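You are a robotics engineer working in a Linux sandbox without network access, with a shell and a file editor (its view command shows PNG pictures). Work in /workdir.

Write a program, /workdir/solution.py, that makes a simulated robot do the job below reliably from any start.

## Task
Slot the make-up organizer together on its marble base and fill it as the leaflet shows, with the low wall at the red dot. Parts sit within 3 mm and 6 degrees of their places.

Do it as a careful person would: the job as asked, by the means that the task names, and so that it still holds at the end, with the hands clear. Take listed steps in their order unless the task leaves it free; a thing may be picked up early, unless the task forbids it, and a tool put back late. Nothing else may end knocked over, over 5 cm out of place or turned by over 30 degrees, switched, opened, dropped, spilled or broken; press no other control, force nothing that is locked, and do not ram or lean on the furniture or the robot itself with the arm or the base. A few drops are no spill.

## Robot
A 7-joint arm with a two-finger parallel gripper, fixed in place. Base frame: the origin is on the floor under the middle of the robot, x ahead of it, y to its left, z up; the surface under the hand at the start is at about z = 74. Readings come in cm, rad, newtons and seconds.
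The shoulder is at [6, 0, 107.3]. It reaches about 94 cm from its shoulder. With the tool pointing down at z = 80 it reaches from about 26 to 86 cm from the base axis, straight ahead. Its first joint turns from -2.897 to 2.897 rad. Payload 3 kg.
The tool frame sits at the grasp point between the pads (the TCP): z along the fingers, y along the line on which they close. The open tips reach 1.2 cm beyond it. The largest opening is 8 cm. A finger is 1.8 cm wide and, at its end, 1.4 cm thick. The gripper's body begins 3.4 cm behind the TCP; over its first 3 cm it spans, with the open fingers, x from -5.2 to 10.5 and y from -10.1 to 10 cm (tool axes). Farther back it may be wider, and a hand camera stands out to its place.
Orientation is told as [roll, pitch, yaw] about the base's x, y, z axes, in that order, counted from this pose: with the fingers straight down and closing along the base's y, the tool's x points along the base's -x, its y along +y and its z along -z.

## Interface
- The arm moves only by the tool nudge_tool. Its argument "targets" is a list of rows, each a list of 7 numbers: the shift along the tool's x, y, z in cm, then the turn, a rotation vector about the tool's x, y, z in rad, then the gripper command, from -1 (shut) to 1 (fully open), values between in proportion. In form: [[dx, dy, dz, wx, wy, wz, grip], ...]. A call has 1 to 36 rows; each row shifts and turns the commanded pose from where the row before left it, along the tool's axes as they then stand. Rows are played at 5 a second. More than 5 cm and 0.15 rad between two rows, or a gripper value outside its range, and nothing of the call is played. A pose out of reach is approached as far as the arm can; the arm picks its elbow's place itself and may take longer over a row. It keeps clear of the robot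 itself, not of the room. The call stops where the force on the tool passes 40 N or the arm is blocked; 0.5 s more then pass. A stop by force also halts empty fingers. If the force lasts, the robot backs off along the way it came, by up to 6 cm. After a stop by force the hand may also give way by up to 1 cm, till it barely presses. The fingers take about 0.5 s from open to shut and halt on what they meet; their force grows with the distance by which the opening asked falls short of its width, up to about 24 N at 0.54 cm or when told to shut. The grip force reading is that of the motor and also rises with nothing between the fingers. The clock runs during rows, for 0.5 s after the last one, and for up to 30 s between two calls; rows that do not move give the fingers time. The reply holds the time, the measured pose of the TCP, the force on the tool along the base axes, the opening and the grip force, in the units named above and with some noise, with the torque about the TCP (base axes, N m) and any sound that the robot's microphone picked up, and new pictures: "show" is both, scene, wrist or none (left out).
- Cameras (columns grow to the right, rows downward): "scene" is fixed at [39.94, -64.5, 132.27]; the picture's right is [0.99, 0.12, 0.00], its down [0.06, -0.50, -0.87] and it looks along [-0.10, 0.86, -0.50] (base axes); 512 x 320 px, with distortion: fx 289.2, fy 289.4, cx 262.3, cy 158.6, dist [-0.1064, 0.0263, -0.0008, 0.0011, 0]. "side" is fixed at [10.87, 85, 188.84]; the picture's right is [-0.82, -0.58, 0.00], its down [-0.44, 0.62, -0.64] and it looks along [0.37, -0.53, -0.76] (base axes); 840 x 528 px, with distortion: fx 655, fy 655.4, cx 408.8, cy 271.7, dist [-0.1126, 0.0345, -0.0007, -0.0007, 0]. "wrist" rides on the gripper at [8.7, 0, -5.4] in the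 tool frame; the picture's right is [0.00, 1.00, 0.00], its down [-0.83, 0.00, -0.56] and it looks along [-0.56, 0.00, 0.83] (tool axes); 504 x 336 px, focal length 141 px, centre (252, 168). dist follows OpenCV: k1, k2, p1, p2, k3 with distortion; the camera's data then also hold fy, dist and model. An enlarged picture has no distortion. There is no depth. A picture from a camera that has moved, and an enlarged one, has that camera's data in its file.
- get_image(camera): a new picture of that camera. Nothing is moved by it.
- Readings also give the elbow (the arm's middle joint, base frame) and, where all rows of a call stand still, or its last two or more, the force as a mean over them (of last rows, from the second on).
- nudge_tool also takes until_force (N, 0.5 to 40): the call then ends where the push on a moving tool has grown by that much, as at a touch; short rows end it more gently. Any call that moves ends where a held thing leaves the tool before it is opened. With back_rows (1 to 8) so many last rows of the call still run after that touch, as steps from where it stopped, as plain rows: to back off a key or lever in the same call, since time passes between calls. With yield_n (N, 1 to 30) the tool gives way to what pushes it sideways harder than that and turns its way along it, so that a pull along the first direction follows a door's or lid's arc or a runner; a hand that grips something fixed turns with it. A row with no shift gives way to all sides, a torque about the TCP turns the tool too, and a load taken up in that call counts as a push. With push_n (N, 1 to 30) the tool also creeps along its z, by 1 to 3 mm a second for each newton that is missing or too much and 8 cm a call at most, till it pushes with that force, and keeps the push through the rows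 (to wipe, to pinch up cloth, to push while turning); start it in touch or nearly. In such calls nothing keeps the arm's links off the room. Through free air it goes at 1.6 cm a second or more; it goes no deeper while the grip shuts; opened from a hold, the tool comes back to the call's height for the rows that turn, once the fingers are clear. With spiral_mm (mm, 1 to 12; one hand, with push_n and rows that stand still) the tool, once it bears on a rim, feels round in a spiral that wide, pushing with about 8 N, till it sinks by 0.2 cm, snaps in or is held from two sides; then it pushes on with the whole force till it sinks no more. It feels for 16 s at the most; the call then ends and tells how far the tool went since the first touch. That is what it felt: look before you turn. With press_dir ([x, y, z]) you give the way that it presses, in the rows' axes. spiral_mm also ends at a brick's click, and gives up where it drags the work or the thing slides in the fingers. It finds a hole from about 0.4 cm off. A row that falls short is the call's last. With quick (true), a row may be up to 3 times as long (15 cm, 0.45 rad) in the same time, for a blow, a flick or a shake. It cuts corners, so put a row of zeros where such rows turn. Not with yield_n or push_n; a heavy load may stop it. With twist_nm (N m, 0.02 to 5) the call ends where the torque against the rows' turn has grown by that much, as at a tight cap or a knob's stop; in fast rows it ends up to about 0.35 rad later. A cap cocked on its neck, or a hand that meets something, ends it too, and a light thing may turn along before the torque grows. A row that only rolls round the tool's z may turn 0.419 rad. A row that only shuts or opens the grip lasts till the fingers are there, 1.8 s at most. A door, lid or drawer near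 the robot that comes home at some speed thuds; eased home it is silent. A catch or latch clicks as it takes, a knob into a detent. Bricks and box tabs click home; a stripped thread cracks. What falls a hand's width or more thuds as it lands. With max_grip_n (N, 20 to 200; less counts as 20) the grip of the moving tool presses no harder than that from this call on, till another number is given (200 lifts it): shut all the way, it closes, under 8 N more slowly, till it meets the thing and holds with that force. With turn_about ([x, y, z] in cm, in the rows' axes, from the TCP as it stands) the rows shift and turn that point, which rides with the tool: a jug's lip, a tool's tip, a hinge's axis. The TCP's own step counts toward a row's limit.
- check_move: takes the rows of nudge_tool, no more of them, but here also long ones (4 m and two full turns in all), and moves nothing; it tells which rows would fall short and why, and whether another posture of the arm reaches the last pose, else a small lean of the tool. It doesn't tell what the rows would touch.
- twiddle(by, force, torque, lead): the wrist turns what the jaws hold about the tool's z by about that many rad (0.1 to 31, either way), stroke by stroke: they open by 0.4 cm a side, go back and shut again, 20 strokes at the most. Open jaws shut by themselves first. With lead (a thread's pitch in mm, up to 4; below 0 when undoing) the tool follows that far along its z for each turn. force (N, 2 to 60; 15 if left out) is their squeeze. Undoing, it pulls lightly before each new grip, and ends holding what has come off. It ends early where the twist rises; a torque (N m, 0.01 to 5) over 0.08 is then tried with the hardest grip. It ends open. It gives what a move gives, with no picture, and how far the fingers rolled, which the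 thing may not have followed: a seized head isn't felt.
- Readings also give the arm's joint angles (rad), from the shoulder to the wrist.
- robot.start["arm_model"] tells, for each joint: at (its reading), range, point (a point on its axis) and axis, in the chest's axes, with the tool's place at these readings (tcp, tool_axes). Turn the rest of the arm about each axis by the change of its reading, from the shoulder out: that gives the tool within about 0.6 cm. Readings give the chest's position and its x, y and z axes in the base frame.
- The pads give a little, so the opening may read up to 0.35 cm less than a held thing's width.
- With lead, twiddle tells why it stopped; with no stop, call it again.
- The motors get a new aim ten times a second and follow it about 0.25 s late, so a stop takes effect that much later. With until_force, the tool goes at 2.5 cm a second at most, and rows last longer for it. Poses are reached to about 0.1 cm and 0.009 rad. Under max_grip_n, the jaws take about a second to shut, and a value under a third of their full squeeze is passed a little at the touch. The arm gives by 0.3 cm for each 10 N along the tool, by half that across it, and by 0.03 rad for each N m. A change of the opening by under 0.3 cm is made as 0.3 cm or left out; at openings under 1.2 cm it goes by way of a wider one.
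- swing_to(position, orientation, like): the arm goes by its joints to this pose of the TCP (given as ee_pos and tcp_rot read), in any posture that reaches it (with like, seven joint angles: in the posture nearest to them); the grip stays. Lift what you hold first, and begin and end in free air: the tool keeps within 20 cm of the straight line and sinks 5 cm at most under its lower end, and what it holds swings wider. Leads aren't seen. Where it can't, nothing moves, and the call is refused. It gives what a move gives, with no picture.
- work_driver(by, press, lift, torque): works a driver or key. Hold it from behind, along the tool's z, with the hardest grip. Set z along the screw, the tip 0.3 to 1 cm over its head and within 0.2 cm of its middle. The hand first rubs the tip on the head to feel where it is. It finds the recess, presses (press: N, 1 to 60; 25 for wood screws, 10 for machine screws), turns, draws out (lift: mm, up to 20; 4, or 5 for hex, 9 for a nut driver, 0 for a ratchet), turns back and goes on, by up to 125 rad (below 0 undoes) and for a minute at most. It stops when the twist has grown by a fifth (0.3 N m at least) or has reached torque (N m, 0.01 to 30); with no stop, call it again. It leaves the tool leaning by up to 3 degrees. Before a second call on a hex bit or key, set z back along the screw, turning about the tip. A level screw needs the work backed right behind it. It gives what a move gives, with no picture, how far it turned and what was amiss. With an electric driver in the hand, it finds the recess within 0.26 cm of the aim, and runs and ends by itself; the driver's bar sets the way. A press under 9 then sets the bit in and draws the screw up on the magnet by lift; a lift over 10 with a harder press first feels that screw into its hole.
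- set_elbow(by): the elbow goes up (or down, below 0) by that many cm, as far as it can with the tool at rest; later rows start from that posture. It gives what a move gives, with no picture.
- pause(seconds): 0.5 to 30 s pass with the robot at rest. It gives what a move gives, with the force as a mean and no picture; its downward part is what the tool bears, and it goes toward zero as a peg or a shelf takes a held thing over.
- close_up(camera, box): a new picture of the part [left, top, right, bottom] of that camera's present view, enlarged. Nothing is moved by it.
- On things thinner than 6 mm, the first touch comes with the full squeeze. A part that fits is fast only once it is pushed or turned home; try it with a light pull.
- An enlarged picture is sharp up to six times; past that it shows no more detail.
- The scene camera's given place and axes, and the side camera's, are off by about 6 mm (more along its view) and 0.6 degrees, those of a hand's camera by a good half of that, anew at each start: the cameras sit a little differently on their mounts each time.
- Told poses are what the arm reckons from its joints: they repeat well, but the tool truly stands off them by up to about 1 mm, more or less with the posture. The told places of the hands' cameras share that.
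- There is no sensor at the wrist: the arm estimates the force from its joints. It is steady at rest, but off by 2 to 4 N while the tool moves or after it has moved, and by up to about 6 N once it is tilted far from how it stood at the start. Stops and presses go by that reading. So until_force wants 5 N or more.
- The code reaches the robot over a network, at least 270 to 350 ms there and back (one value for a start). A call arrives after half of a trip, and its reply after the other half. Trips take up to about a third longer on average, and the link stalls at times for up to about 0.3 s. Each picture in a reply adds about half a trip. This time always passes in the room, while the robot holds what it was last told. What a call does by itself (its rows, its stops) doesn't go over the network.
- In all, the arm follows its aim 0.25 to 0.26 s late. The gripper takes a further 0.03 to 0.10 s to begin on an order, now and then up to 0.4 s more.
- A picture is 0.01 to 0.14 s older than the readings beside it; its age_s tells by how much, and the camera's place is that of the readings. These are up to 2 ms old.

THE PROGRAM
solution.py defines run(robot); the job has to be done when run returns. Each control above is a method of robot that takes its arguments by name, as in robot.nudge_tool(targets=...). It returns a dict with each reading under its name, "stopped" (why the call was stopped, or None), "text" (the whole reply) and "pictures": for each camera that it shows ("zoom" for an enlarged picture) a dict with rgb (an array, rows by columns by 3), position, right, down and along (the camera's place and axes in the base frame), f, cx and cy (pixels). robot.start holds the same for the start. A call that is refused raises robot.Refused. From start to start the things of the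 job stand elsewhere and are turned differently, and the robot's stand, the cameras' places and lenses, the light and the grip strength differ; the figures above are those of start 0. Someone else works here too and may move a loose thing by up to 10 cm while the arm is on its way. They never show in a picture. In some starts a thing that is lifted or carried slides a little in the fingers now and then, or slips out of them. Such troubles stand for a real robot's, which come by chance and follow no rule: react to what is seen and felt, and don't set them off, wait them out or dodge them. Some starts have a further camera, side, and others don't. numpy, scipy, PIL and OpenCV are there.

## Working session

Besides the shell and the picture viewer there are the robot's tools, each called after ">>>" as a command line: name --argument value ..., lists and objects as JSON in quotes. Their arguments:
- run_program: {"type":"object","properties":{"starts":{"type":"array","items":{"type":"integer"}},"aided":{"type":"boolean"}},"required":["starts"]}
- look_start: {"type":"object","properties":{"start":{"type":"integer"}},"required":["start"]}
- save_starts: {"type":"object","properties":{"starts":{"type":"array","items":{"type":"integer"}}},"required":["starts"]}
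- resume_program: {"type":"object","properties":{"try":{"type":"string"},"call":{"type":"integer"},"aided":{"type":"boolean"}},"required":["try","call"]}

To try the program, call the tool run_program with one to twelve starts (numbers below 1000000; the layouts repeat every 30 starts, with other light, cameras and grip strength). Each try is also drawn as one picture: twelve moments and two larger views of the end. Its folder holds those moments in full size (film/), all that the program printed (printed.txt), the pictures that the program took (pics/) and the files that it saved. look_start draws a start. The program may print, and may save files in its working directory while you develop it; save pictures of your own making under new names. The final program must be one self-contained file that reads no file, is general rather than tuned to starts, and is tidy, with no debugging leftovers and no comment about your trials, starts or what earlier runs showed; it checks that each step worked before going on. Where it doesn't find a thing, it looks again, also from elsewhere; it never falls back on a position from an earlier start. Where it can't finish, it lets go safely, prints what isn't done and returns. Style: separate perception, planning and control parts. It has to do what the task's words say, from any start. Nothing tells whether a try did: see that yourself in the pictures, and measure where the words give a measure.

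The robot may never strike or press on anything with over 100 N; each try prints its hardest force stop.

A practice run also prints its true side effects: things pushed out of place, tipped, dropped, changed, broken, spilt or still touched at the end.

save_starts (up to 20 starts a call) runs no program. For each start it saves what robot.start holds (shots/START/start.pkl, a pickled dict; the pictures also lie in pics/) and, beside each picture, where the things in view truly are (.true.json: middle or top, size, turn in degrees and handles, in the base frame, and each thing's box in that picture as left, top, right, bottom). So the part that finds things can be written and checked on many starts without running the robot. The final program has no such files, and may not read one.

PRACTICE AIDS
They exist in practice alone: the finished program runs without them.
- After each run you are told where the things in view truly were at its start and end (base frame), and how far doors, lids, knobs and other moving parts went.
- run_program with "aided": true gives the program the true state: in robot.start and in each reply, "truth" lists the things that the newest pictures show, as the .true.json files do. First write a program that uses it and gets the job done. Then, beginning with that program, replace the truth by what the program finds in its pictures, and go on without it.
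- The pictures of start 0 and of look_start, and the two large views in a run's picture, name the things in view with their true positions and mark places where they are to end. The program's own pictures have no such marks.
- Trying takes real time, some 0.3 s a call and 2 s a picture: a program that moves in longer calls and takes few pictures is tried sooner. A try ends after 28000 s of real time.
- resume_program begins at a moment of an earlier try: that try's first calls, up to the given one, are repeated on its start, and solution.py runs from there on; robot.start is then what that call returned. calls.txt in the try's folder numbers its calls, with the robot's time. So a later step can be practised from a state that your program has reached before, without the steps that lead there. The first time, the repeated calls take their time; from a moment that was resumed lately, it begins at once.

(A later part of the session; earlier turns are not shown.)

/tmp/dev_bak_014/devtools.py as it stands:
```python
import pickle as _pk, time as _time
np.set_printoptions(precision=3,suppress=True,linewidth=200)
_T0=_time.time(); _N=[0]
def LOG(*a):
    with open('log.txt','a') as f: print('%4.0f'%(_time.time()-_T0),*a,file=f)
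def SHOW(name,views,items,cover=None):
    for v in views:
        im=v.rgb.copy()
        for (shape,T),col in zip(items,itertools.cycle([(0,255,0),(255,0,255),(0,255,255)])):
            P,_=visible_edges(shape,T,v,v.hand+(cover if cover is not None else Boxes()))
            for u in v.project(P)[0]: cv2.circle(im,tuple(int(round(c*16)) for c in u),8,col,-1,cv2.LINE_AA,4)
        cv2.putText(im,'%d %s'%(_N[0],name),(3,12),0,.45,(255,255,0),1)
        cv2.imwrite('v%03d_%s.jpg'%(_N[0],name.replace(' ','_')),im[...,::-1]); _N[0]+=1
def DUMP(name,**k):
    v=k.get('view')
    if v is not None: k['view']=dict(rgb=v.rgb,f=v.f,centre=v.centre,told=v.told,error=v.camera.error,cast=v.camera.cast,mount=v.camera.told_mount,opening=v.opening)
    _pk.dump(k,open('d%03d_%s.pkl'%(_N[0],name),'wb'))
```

```bash
cd /workdir/dev; wc -l p*.py; cat build.py; cat lint.py
```

```text
    10 p00_head.py
    75 p10_geometry.py
   367 p20_shapes.py
   254 p25_kit.py
   191 p30_vision.py
    58 p35_scene.py
   242 p40_find.py
   119 p42_walls.py
   165 p45_site.py
   100 p50_arm.py
   478 p60_plan.py
   115 p70_control.py
   216 p75_survey.py
   333 p80_work.py
  2723 total
import sys,glob,re
# usage: build.py final | build.py dev [extra files]
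parts=[open(f).read().rstrip('\n') for f in sorted(glob.glob('/workdir/dev/p[0-9][0-9]_*.py'))]
if sys.argv[1]=='final':
    src='\n\n\n'.join(parts)+'\n'
    src=''.join(l for l in src.splitlines(True) if not l.rstrip().endswith('#DEV'))
else:
    src='\n\n\n'.join(parts+[open('/workdir/dev/devtools.py').read()]+[open(f).read() for f in sys.argv[2:]])+'\n'
compile(src,'solution.py','exec'); open('/workdir/solution.py','w').write(src); print(len(src.splitlines()),'lines')
import ast,builtins,sys,symtable
src=open('/workdir/solution.py').read(); tree=ast.parse(src)
top=symtable.symtable(src,'s','exec'); known={s.get_name() for s in top.get_symbols() if s.is_assigned() or s.is_imported() or s.is_namespace()}|set(dir(builtins))
used=set()
def walk(t):
    for s in t.get_symbols():
        if s.is_referenced() and (s.is_global() or t is top):
            used.add(s.get_name())
            if s.get_name() not in known: print('undefined',s.get_name(),'in',t.get_name())
    for c in t.get_children(): walk(c)
walk(top)
print('unused globals',sorted(known-set(dir(builtins))-used))
defs={n.name for c in tree.body if isinstance(c,ast.ClassDef) for n in c.body if isinstance(n,ast.FunctionDef)}
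stores={n.attr for n in ast.walk(tree) if isinstance(n,ast.Attribute) and isinstance(n.ctx,ast.Store)}
fields={n.target.id for c in tree.body if isinstance(c,ast.ClassDef) for n in c.body if isinstance(n,ast.AnnAssign)}|{t.id for c in tree.body if isinstance(c,ast.ClassDef) for n in c.body if isinstance(n,ast.Assign) for t in n.targets if isinstance(t,ast.Name)}
loads=[n for n in ast.walk(tree) if isinstance(n,ast.Attribute) and isinstance(n.ctx,ast.Load)]
print('unused members',sorted((defs|stores|fields)-{n.attr for n in loads}-{d for d in defs if d.startswith('__')}))
mine={'self','hand','scene','part','kind','planner','scout','dock','move','goal','step','view','camera','grasp','sighting','fitter'}
print('unknown members',sorted({n.attr for n in loads if (isinstance(n.value,ast.Name) and n.value.id in mine or isinstance(n.value,ast.Attribute) and n.value.attr in mine)}-defs-stores-fields))
print('long lines',sum(len(l)>100 and not l.endswith('#DEV') for l in src.splitlines()))
```

```bash
cd /workdir/dev; cat t41.py; cat t39.py; cat x_drop.py
```

```text
# Monte Carlo: a part dropped near the organizer; is there a plan?
from t39 import *
import lib
lib.LOG=lambda *a:None
def trial(seed):
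    rng=np.random.default_rng(seed); n=int(rng.integers(30)); k=int(rng.choice([0,1,2,3,4,5,6]+list(range(7,18))*2))
    sc,pl=scene(n,k); step=steps()[k]; kind=step.kind
    p=min((p for p in sc.loose() if p.kind is kind),key=lambda p:np.hypot(*p.pose[:2,3]))
    src=p.pose[:3,3]; 
    for q in sc.loose():
        if q.kind is kind and q is not p: sc.parts.remove(q)
    while True:
        u=rng.uniform(.3,1); c=src*(1-u)+sc.seat(step)[:3,3]*u+rng.normal(0,5,3); c[2]=sc.floor(c)
        st=pose(Z*kind.height/2) if (not kind.flat and not kind.round and rng.random()<.25) else kind.lying
        p.pose=pose(c,turn(Z*rng.uniform(0,7)))@st
        if p.boxes.gap(sc.obstacles(p))>-.15 and (sc.floor(p.boxes.corners())==c[2]).mean()>.6: break
    out=[]; t0=time.time(); c0=p.pose[:3,3]-sc.base[:3,3]
    for i in range(7):
        m=pl.next_move(step)
        if not m: out.append('FAIL'); break
        if isinstance(m,Push): out.append('PUSH%s(%.0f)'%((m.result-p.pose)[:2,3].round(),m.cost)); p.pose=m.result; p.pose[2,3]-=p.boxes.corners()[:,2].min()-sc.floor(p.boxes.corners()).max(); continue
        out.append(('' if m.part is p else m.part.kind.name[:4])+('seat' if m.step else '>')+('~' if m.take.goal.actual is not None else ''))
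        m.part.pose=m.leave.goal.pose; m.part.handy=tilt_of(m.part.pose)<.1
        if m.step: break
    else: out.append('LOOP')
    print(seed,'L%d'%n,k,kind.name,c0[:2].round(),'%.0fs'%(time.time()-t0),*out,flush=True)
    return sc,pl,p,step
if __name__=='__main__':
    for s in range(int(sys.argv[1]),int(sys.argv[2])): trial(s)
# scenes rebuilt by hand from run 020
from lib import *
def scene(n,seated):
    sc=layout_scene(n); sc.furnish(sc.base); sc.fixtures.pop('wall'); sc.fixtures['leaflet']=leaflet_shape().boxes.at(sc.base@pose([18.6,0,-2.6]))
    for p in sc.parts:
        if p.kind.flat: sc.slots.append((p.pose@pose(-Z*p.kind.height/2),p.kind.shape.size[0]))
    for s in steps()[:seated]:
        p=min((p for p in sc.loose() if p.kind is s.kind),key=lambda p:p.pose[0,3]); sc.record(p,s)
    return sc,Planner(Arm(pickle.load(open(f'../shots/{n}/start.pkl','rb'))),sc)
def play(sc,pl,p):
    for k in range(7):
        step=next((s for s in steps() if not sc.seated(s)))
        t0=time.time(); m=pl.next_move(step)
        if not m: print('    FAIL %.0fs'%(time.time()-t0)); break
        print('   ','*' if m.part is p else ' ',m.part.kind.name,'seat' if m.step else 'aside','edge' if m.grasp.edgewise else '','rough %.2f'%gap_between(m.part.pose,nearest_turn(m.part.kind,m.take.goal.pose,m.part.pose))[1] if m.take.goal.actual is not None else '','pad',m.grasp.tool[:3,3],'to',m.leave.goal.pose[:3,3],'%.0f'%math.degrees(tilt_of(m.leave.goal.pose)),'tilts %.0f %.0f'%tuple(180-math.degrees(tilt_of(d.tool)) for d in (m.take,m.leave)),'cost %.1f %.1f %.1f'%(m.grasp.cost,m.take.cost,m.leave.cost),'%.0fs'%(time.time()-t0),flush=True)
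        m.part.pose=m.leave.goal.pose; m.part.handy=tilt_of(m.part.pose)<.1
        if m.step:
            sc.record(m.part,step)
            if m.part is p: break
if __name__=='__main__':
    sc,pl=scene(14,6); p=[p for p in sc.loose() if p.kind.flat][0]
    for s in (1,-1):
        p.pose=pose([72.0,17.35,77.55],turn(Z*math.radians(-10))@turn(X*s*math.radians(34))); print(p.boxes.gap(sc.obstacles(p)))
        if p.boxes.gap(sc.obstacles(p))>-.6: play(sc,pl,p); break
    sc,pl=scene(3,3); p=min([p for p in sc.loose() if p.kind.flat],key=lambda p:p.pose[0,3])
    low=sc.seated(steps()[2]); low.step=None; low.pose=turned_about(low.pose,low.pose[:3,3]-1.5*Z,Y*.17)
    for yaw,s in itertools.product((-55,),(1,-1)):
        p.pose=pose([58.95,24.5,76.8],turn(Z*math.radians(yaw))@turn(X*s*math.radians(128))); print(p.boxes.gap(sc.obstacles(p)))
        if p.boxes.gap(sc.obstacles(p))>-.7: play(sc,pl,p); break
# practice only: lets go of one wall on the way
class Enough(Exception): pass
_carry=Fitter.carry; _state={}
def carry(self,dock):
    hand=self.hand
    if not _state:
        seed=int(hand.robot.start['pictures']['scene']['rgb'].sum()); _state['rng']=rng=np.random.default_rng(seed)
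        _state['n']=0; _state['k']=int(rng.choice([0,0,1,1,2,2,3,3,4,5,6]))
    if hand.held.kind.flat:
        _state['n']+=1
        if _state['n']-1==_state['k']:
            ob=self.scene.obstacles(hand.held); q,_=self.planner.posture(dock.laden,ob,dock.posture,8)
            way=[hand.joints]+self.planner.route(hand.joints,q,hand.load,ob)
            P=np.array([hand.arm.tool(w)[:3,3] for w in way]); s=np.r_[0,np.cumsum(np.linalg.norm(np.diff(P,axis=0),axis=1))]
            at=_state['rng'].uniform(.1,.8)*s[-1]
            for w,sw in zip(way[1:],s[1:]):
                if sw<at: hand.swing(w)
            hand.swing(np.array([np.interp(at,s,c) for c in np.array(way).T]))
            LOG('DROP',hand.held.kind.name,hand.held.pose[:3,3],'%.0f of %.0f'%(at,s[-1]))
            hand.open_to(1.6); hand.rest(1.0); part,hand.held=hand.held,None; self.scout.lose(part); self.scout.last_seen.append(self.origin)
            if COLLECT:
                sc=self.scene; hand.shift(5*Z); hand.open_to(4)
                place=np.r_[part.pose[:2,3],sc.table+3]
                views=self.scout.look_around(place,13)+self.scout.look_around(place,21)
                SHOW('drop',views,[])
                views.append(hand.room_picture(place+box_corners([-20,-20,-3],[20,20,6])))
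                DUMP('drop',views=views,kind=part.kind.name,place=place,base=sc.base,table=sc.table,fixtures={k:vars(v) for k,v in sc.fixtures.items()},slots=sc.slots,
                     parts=[(p.kind.name,p.pose,self.scout.steps.index(p.step) if p.step else None) for p in sc.parts],truth=hand.robot.get_image(camera='wrist').get('truth'))
                raise Enough
            raise Trouble('induced drop')
    _carry(self,dock)
Fitter.carry=carry
COLLECT=False
_adv=Job.advance
def advance(self,step):
    if not step.kind.flat:
        self.inspect()
        if not self.undone()[0].kind.flat:
            print('all walls in'); raise Enough
        return
    _adv(self,step)
Job.advance=advance
_run=run
def run(robot):
    try: _run(robot)
    except Enough: pass
```

```bash
cd /workdir/dev; export OMP_NUM_THREADS=1 OPENBLAS_NUM_THREADS=1; cat lib.py | head -40; (timeout 3000 python3 t41.py 0 40 > mc_a.txt 2>&1 &) ; (timeout 3000 python3 t41.py 40 80 > mc_b.txt 2>&1 &) ; cat p00_head.py p10_geometry.py p25_kit.py
```

```text
import pickle,sys,glob,os,time
sys.path.insert(0,'/workdir/dev')
for _f in sorted(glob.glob('/workdir/dev/p[0-9][0-9]_*.py')): exec(compile(open(_f).read(),_f,'exec'))
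from mont import mont
def toolpose(p,e): return pose(p,Rotation.from_euler('xyz',e).as_matrix()@TOOL_DOWN)
NOMINAL=pose([8.7,0,-5.32],np.array([[0,1,0],[-.8290,0,-.5592],[-.5592,0,.8290]]).T)
def dataset(path):
    D=pickle.load(open(path,'rb')); P=D['pics']
    cam=Camera('wrist',dict(P[1],f=141.4,cx=252,cy=168),toolpose(P[1]['ee'],P[1]['rot']))
    V={}
    for p in P:
        v=View(p,cam,(finger_boxes(p['opening'])+HAND_BODY).at(toolpose(p['ee'],p['rot']))); v.raw=p; V.setdefault(p['tag'],[]).append(v)
    return cam,V,D
def draw(view,items,cover=None,col=(0,255,0)):
    im=view.rgb.copy()
    for shape,T in items:
        P,_=visible_edges(shape,T,view,cover if cover is not None else Boxes())
        for u in view.project(P)[0]: cv2.circle(im,tuple(int(round(v*16)) for v in u),8,col,-1,cv2.LINE_AA,4)
    return im
SETS=sorted(glob.glob('/workdir/runs/00[89]_start*/data.pkl'))
def truth_shape(t,cache={}):
    n=t['name']
    if n not in cache:
        cache[n]=(white_wall_shape(t['size'][2]) if 'white' in n else pink_wall_shape() if 'pink' in n else
          holder_shape(5.4,'pale',rectangle(1.06,1.06)) if 'pale' in n else holder_shape(7.4,'dark',circle(.66,count=16)) if 'dark' in n else
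          bottle_shape() if 'bottle' in n else lipstick_shape(n.split()[1]))
    return cache[n]
def truth_pose(t): return pose(t['centre'],turn(Z*math.radians(t['yaw'])))
import json
def site_fixtures(scene,o):
    o=np.array([o[0]-63.6,o[1]-21,0])
    S=lambda a,b: Boxes.spanning(np.add(a,o),np.add(b,o))
    a=math.atan2(15.7,26.2)
    scene.fixtures.update(mat=S([48.9,-18,74],[80.1,60,74.8]),rack=S([50.55,36.3,74.8],[78.8,57.7,75.9]),stand=S([75.45,-14,74.8],[78.75,-4,77.8]),
      leaflet=Boxes(np.array([89.85+.3,22.2,87.1])+o,turn(Y*a),[.4,21.3,15.4]),wall=S([103.5,-150,74],[110,150,200]))
STEPS=None
def steps():
    global STEPS
    if STEPS is None: STEPS=leaflet_steps()
    return STEPS
import contextlib
import itertools
import math
from dataclasses import dataclass, replace

import cv2
import numpy as np
from scipy import ndimage
from scipy.linalg import block_diag
from scipy.spatial.transform import Rotation
# ======================================================================================
# Geometry helpers (poses are 4x4 matrices; lengths in cm, angles in rad)
# ======================================================================================

X, Y, Z = np.eye(3)
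TOOL_DOWN = np.diag([-1.0, 1.0, -1.0])


def turn(vector):
    return cv2.Rodrigues(np.asarray(vector, float))[0]


def turn_vector(matrix):
    return Rotation.from_matrix(matrix).as_rotvec()


def pose(position=(0, 0, 0), rotation=np.eye(3)):
    result = np.eye(4)
    result[:3, :3], result[:3, 3] = rotation, position
    return result


def inverse(T):
    return pose(-T[:3, :3].T @ T[:3, 3], T[:3, :3].T)


def apply(T, points):
    return np.asarray(points, float) @ T[:3, :3].T + T[:3, 3]


def shifted(T, offset):
    return pose(T[:3, 3] + offset, T[:3, :3])


def twisted(T, twist):
    """The pose shifted and turned about its own origin, along the outer axes."""
    return pose(T[:3, 3] + twist[:3], turn(twist[3:]) @ T[:3, :3])


def turned_about(T, pivot, vector):
    return pose(pivot, turn(vector)) @ shifted(T, -pivot)


def twist_between(A, B):
    return np.r_[B[:3, 3] - A[:3, 3], turn_vector(B[:3, :3] @ A[:3, :3].T)]


def gap_between(A, B):
    twist = twist_between(A, B)
    return np.linalg.norm(twist[:3]), np.linalg.norm(twist[3:])


def unit(vectors):
    vectors = np.asarray(vectors, float)
    return vectors / np.maximum(np.linalg.norm(vectors, axis=-1, keepdims=True), 1e-9)


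def box_corners(low, high):
    return np.array(list(itertools.product(*zip(low, high))), float)


def times(matrices, vectors):
    return (matrices @ np.asarray(vectors)[..., None])[..., 0]


def poses_between(A, B, step, angle=0.1):
    """Evenly spaced poses on the straight way from A to B, without A."""
    twist = twist_between(A, B)
    count = max(1, math.ceil(max(np.divide(gap_between(A, B), (step, angle))) - 1e-6))
    return [twisted(A, twist * k / count) for k in range(1, count + 1)]


def tilt_of(T):
    """How far a pose's z axis is from upright."""
    return math.acos(np.clip(T[2, 2], -1, 1))
# ======================================================================================
# The kit: sorts of parts, ways to hold them, and the leaflet's steps
# ======================================================================================

@dataclass
class Grasp:
    tool: np.ndarray  # the tool's pose in the part's frame
    width: float
    cost: float = 0.0
    held: bool = False  # whether it is the grasp that the hand has now

    @property
    def edgewise(self):
        """Whether the fingertips pinch a wall by its top and bottom edges."""
        return abs(self.tool[2, 1]) > 0.7


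class Kind:
    """A sort of part. Each spot to hold it by is a closing axis, a pad centre, a width, a cost."""

    def __init__(self, name, shape, turns, spots, sunk=0.0):
        self.name, self.shape, self.height = name, shape, shape.size[2]
        self.sunk = sunk  # how deep it may stand in the furniture
        self.flat, self.round = shape.size[1] == WALL, turns > 4
        self.hollow = "hole" in shape.colours
        self.symmetries = np.array([pose(rotation=turn(Z * math.tau * k / turns))
                                    for k in range(turns)])
        self.lying = pose(Z * shape.size[1] / 2, turn(X * math.pi / 2))
        self.skin = Skin(shape)
        self.grasps = []
        for (axis, pad, width, cost), roll in itertools.product(spots, range(48)):
            ahead = turn(axis * roll * math.tau / 48) @ (X if axis[2] else -Z)
            tool = pose(pad - 0.3 * ahead, np.c_[np.cross(axis, ahead), axis, ahead])
            if (HAND_BODY + HAND_CAMERA).at(tool).gap(shape.boxes) > 0.35:
                self.grasps.append(Grasp(tool, width, cost))


def edge_grasps(spans):
    """Ways to pinch a wall that lies on its face, across spans from its bottom to its top."""
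    grasps = []
    for (x, bottom, top), face, axis, lean in itertools.product(
            spans, (Y, -Y), (Z, -Z), (0, 0.25, -0.25, 0.5, -0.5)):
        ahead = turn(Z * lean) @ -face
        over = 0.15 + 1.2 * math.cos(lean) + 0.9 * math.sin(abs(lean))
        tool = pose([x, 0, (bottom + top) / 2] + face * over,
                    np.c_[np.cross(axis, ahead), axis, ahead])
        grasps.append(Grasp(tool, top - bottom, 4 + 0.1 * abs(x) + 8 * abs(lean)))
    return grasps


def white_wall(name, height):
    spots = [(Y, np.array([x, 0, z]), WALL, 0.12 * abs(x) + cost)
             for x in (0, 4.2, -4.2, 5.5, -5.5, 6.8, -6.8, 8.3, -8.3)
             for z, cost in ((height / 2 - 1, 0), (height / 2 - 0.5, 0.5), (0.8 - height / 2, 2))]
    kind = Kind(name, white_wall_shape(height), 2, spots, GROOVE_DEPTH)
    kind.grasps += edge_grasps([(x, -height / 2, height / 2) for x in (0, 4.3, -4.3, 6.7, -6.7)])
    return kind


def pink_wall():
    pads = [(x, 0.2 + x * SLOPE, 0) for x in (-2.75, 2.2, 2.75)]
    pads += [(x, 0.5 + x * SLOPE, 3) for x in (-5.8, -4.2, 0, 4.2, 5.8)]
    pads += [(x, -2.3, 2) for x in (-4, -2.75, -1.5, 1.5, 2.75, 4)]
    spots = [(axis, np.array([x, 0, z]), WALL, 0.15 * abs(x - 1) + cost)
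             for axis in (Y, -Y) for x, z, cost in pads]
    kind = Kind("pink wall", pink_wall_shape(), 1, spots, GROOVE_DEPTH)
    kind.grasps += edge_grasps([(x, -3.1, 1.3 + (x + 0.9) * SLOPE) for x in (-3.9, -1.6, 1.6, 3.9)])
    return kind


def block(name, shape, levels):
    """A square part; levels are the heights of the pads over its middle, with their costs."""
    half = shape.size[0] / 2
    sideways = [(0, 0)] + [(sign * max(half - 0.9, 0.6), 0.8) for sign in (1, -1)]
    return Kind(name, shape, 4, [(Y, np.array([x, 0, z]), 2 * half, cost + extra)
                                 for z, cost in levels for x, extra in sideways])


def lipstick(colour):
    return block(f"{colour} lipstick", lipstick_shape(colour), [(2.6, 0), (1.6, 0.2), (0, 1), (-2.6, 2)])


def brush(colour, head_radius):
    spots = [(Y, np.array([x, 0, z]), 1.2, cost + 1.5 * abs(x))
             for z, cost in ((3.0, 0), (1.0, 0.3), (-1.0, 1)) for x in (0, 0.6, -0.6)]
    kind = Kind(f"{colour} brush", brush_shape(colour, head_radius), 24, spots, 3.0)
    slope = (head_radius - 0.58) / 13.9
    kind.lying = pose(Z * (0.58 + 7.5 * slope), turn(X * (math.pi / 2 - slope)))
    head = kind.shape.boxes.only([-1]).grown(0.2)
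    for grasp in kind.grasps:  # the head should not hide the tip from the wrist camera
        grasp.cost += 4 * head.hide(-7 * Z[None], apply(grasp.tool, HAND_CAMERA.centres[0] + 1.4 * Z))[0]
    return kind


@dataclass(eq=False)
class Step:
    kind: Kind
    seat: np.ndarray  # the part's pose in the base's frame
    depth: float  # how far the part goes down from where it first engages
    host: "Step" = None  # the step of the holder that it goes into


def leaflet_steps():
    """The steps in the leaflet's order. Seen from the red dot, +y is to the left."""
    def step(kind, x, y, foot, depth, yaw=0.0):
        return Step(kind, pose([x, y, foot + kind.height / 2], turn(Z * yaw)), depth)

    def filling(kind, host, depth):
        return Step(kind, shifted(host.seat, Z * ((host.kind.height + kind.height) / 2 - depth)),
                    depth, host)

    pink = pink_wall()
    dark = block("dark holder", holder_shape(7.4, "dark", circle(0.66, count=16)),
                 [(2.9, 0), (3.3, 0.5), (1.8, 0.1), (0.5, 0.5), (-2.4, 1)])
    pale = block("pale holder", holder_shape(5.4, "pale", rectangle(1.06, 1.06)),
                 [(2.0, 0), (2.4, 0.6), (1.0, 0.1), (-1.4, 1)])
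    bottle = block("bottle", bottle_shape(), [(2.3, 0), (1.0, 0.3), (-1.0, 0.6), (-2.8, 1.5), (-4.3, 3)])
    bottle.grasps += Kind("cap", bottle.shape, 4, [(Y, Z * 4.3, 2.4, 0.6)]).grasps
    whites = [step(white_wall(name, height), x, 0, -GROOVE_DEPTH, GROOVE_DEPTH, math.pi / 2)
              for name, height, x in (("tall wall", 6.6, PITCH), ("medium wall", 5.2, 0),
                                      ("low wall", 3.8, -PITCH))]
    pinks = [step(pink, 0, y * PITCH, 0, 5.8) for y in (-1.5, -0.5, 0.5, 1.5)]
    back = [step(kind, PITCH / 2, y, 0, 5.8) for kind, y in ((dark, PITCH), (dark, -PITCH), (bottle, 0))]
    front = [step(pale, -PITCH / 2, y, 0, 4.4) for y in (PITCH, -PITCH, 0)]
    lipsticks = [filling(lipstick(colour), front[k], LIPSTICK_HOLE)
                 for colour, k in (("red", 0), ("orange", 2), ("purple", 1))]
    brushes = [filling(brush("teal", 1.4), back[0], BRUSH_HOLE),
               filling(brush("yellow", 1.1), back[1], BRUSH_HOLE)]
    return whites + pinks + back + front + lipsticks + brushes


class Part:
    def __init__(self, kind, T):
        self.kind, self.pose = kind, T
        self.step = None  # the step that it serves, once it is in the organizer
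        self.handy = False  # whether it has been stood on a free spot
        self.vouched = False  # whether a close look has set a doubt about it right
        self.troubles = 0

    @property
    def boxes(self):
        return self.kind.shape.boxes.at(self.pose)


class Scene:
    """What is known of the table: the base, the things that stay, and the parts."""

    def __init__(self, table):
        self.table = table
        self.base_shape, self.base = base_shape(), None
        self.fixtures = {"table": Boxes.spanning([20, -150, table - 5], [150, 150, table])}
        self.parts = []
        self.slots = []  # for each slot of the rack, the pose of its floor and its length

    def furnish(self, T):
        self.table = T[2, 3] - BASE_HEIGHT - MAT_HEIGHT
        self.fixtures.update({name: Boxes.spanning(*corners).at(T)
                              for name, corners in FURNITURE.items()})

    def obstacles(self, *without):
        boxes = sum(self.fixtures.values(), Boxes())
        if self.base is not None:
            boxes += self.base_shape.boxes.at(self.base)
        return boxes + self.others(*without)

    def others(self, *without):
        return sum((part.boxes for part in self.parts if part not in without), Boxes())

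    def floor(self, points):
        """The height of the table or the mat under each point."""
        level = np.asarray(points) * [1, 1, 0] + Z * (self.table + MAT_HEIGHT / 2)
        return self.table + MAT_HEIGHT * (self.fixtures["mat"].distance(level) < 0)

    def settled(self, kind, T):
        """The pose of a part once it has tipped onto its lowest face and lies on what is under it."""
        axis = 1 if kind.flat else np.argmax(np.abs(T[2, :3]))
        up = T[:3, axis] * np.sign(T[2, axis])
        rotation = turn(unit(np.cross(up, Z)) * math.acos(min(up[2], 1))) @ T[:3, :3]
        boxes = kind.shape.boxes.at(pose(T[:3, 3] * [1, 1, 0], rotation))
        on_rack = self.fixtures["rack"].gap(boxes.at(pose(Z * (self.table + 1.5)))) < 0
        floor = self.fixtures["rack"].tops[0] if on_rack else self.floor(boxes.corners()).max()
        return pose(np.r_[T[:2, 3], floor - boxes.corners()[:, 2].min()], rotation)

    def region(self, centre=None, radius=np.inf):
        """The corners of the space over the table in which loose parts may be."""
        corners = self.fixtures["table"].corners()
        low, high = corners.min(0) + 1, corners.max(0) - 1
        if centre is not None:
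            low, high = np.maximum(low, centre - radius), np.minimum(high, centre + radius)
        return np.r_[low[:2], self.table + 0.8], np.r_[high[:2], self.table + 13]

    def loose(self):
        return [part for part in self.parts if part.step is None]

    def seated(self, step):
        return next((part for part in self.parts if part.step is step), None)

    def open_for(self, step):
        """Whether a step's place is there and empty."""
        return not self.seated(step) and (step.host is None or bool(self.seated(step.host)))

    def assembly(self):
        """The base and what is seated on it, as one shape in the base's frame."""
        shape = base_shape()
        for part in self.parts:
            if part.step:
                shape.join(part.kind.shape, part.step.seat)
        return shape

    def outlines(self):
        """The shapes of all that is known, with their poses."""
        fixed, boxes = Shape([0, 0, 0], 0.5), sum(self.fixtures.values(), Boxes())
        for centre, axes, (a, b, height) in zip(boxes.centres, boxes.axes, boxes.halves):
            fixed.prism(rectangle(a, b), -height, height, frame=pose(centre, axes))
        return ([(fixed, np.eye(4)), (self.base_shape, self.base)]
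                + [(part.kind.shape, part.pose) for part in self.parts])

    def seat(self, step):
        return self.base @ step.seat

    def in_place(self, kind, T, step):
        seat = self.seat(step)
        if kind.round:  # a brush leans in its hole, and its height shows poorly
            return np.abs(T - seat)[:3, 3].max() < 0.9 and tilt_of(T) < 0.11
        miss = inverse(seat) @ nearest_turn(kind, T, seat)
        shift, angles = (0.3, [0.04, 0.021, 0.03]) if kind.flat else (0.5, 0.1)
        return (np.linalg.norm(miss[:3, 3]) < shift
                and (np.abs(turn_vector(miss[:3, :3])) < angles).all())

    def locked(self, part):
        """Whether parts that were put in later keep this one from coming out."""
        later = [other for other in self.parts[self.parts.index(part) + 1:] if other.step]
        if part.step and part.kind.flat:
            return any(not other.kind.flat or other.boxes.gap(part.boxes) < 0 for other in later)
        return bool(part.step) and any(other.step.host is part.step for other in later)

    def record(self, part, step):
        """Notes a part as seated; the parts are listed in the order in which they went in."""
        self.parts.remove(part)
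        self.parts.append(part)
        part.step, part.pose = step, nearest_turn(part.kind, self.seat(step), part.pose)

    def take_stock(self, steps):
        """Counts loose parts as seated that turn out to be in a place of their kind."""
        for step, part in itertools.product(steps, self.loose()):
            if (part.kind is step.kind and not self.seated(step)
                    and self.in_place(part.kind, part.pose, step)):
                self.record(part, step)


def nearest_turn(kind, T, other):
    """The pose of a part that looks the same as T and is turned most like the other one."""
    return max((T @ symmetry for symmetry in kind.symmetries),
               key=lambda turned: (turned[:3, :3] * other[:3, :3]).sum())
```

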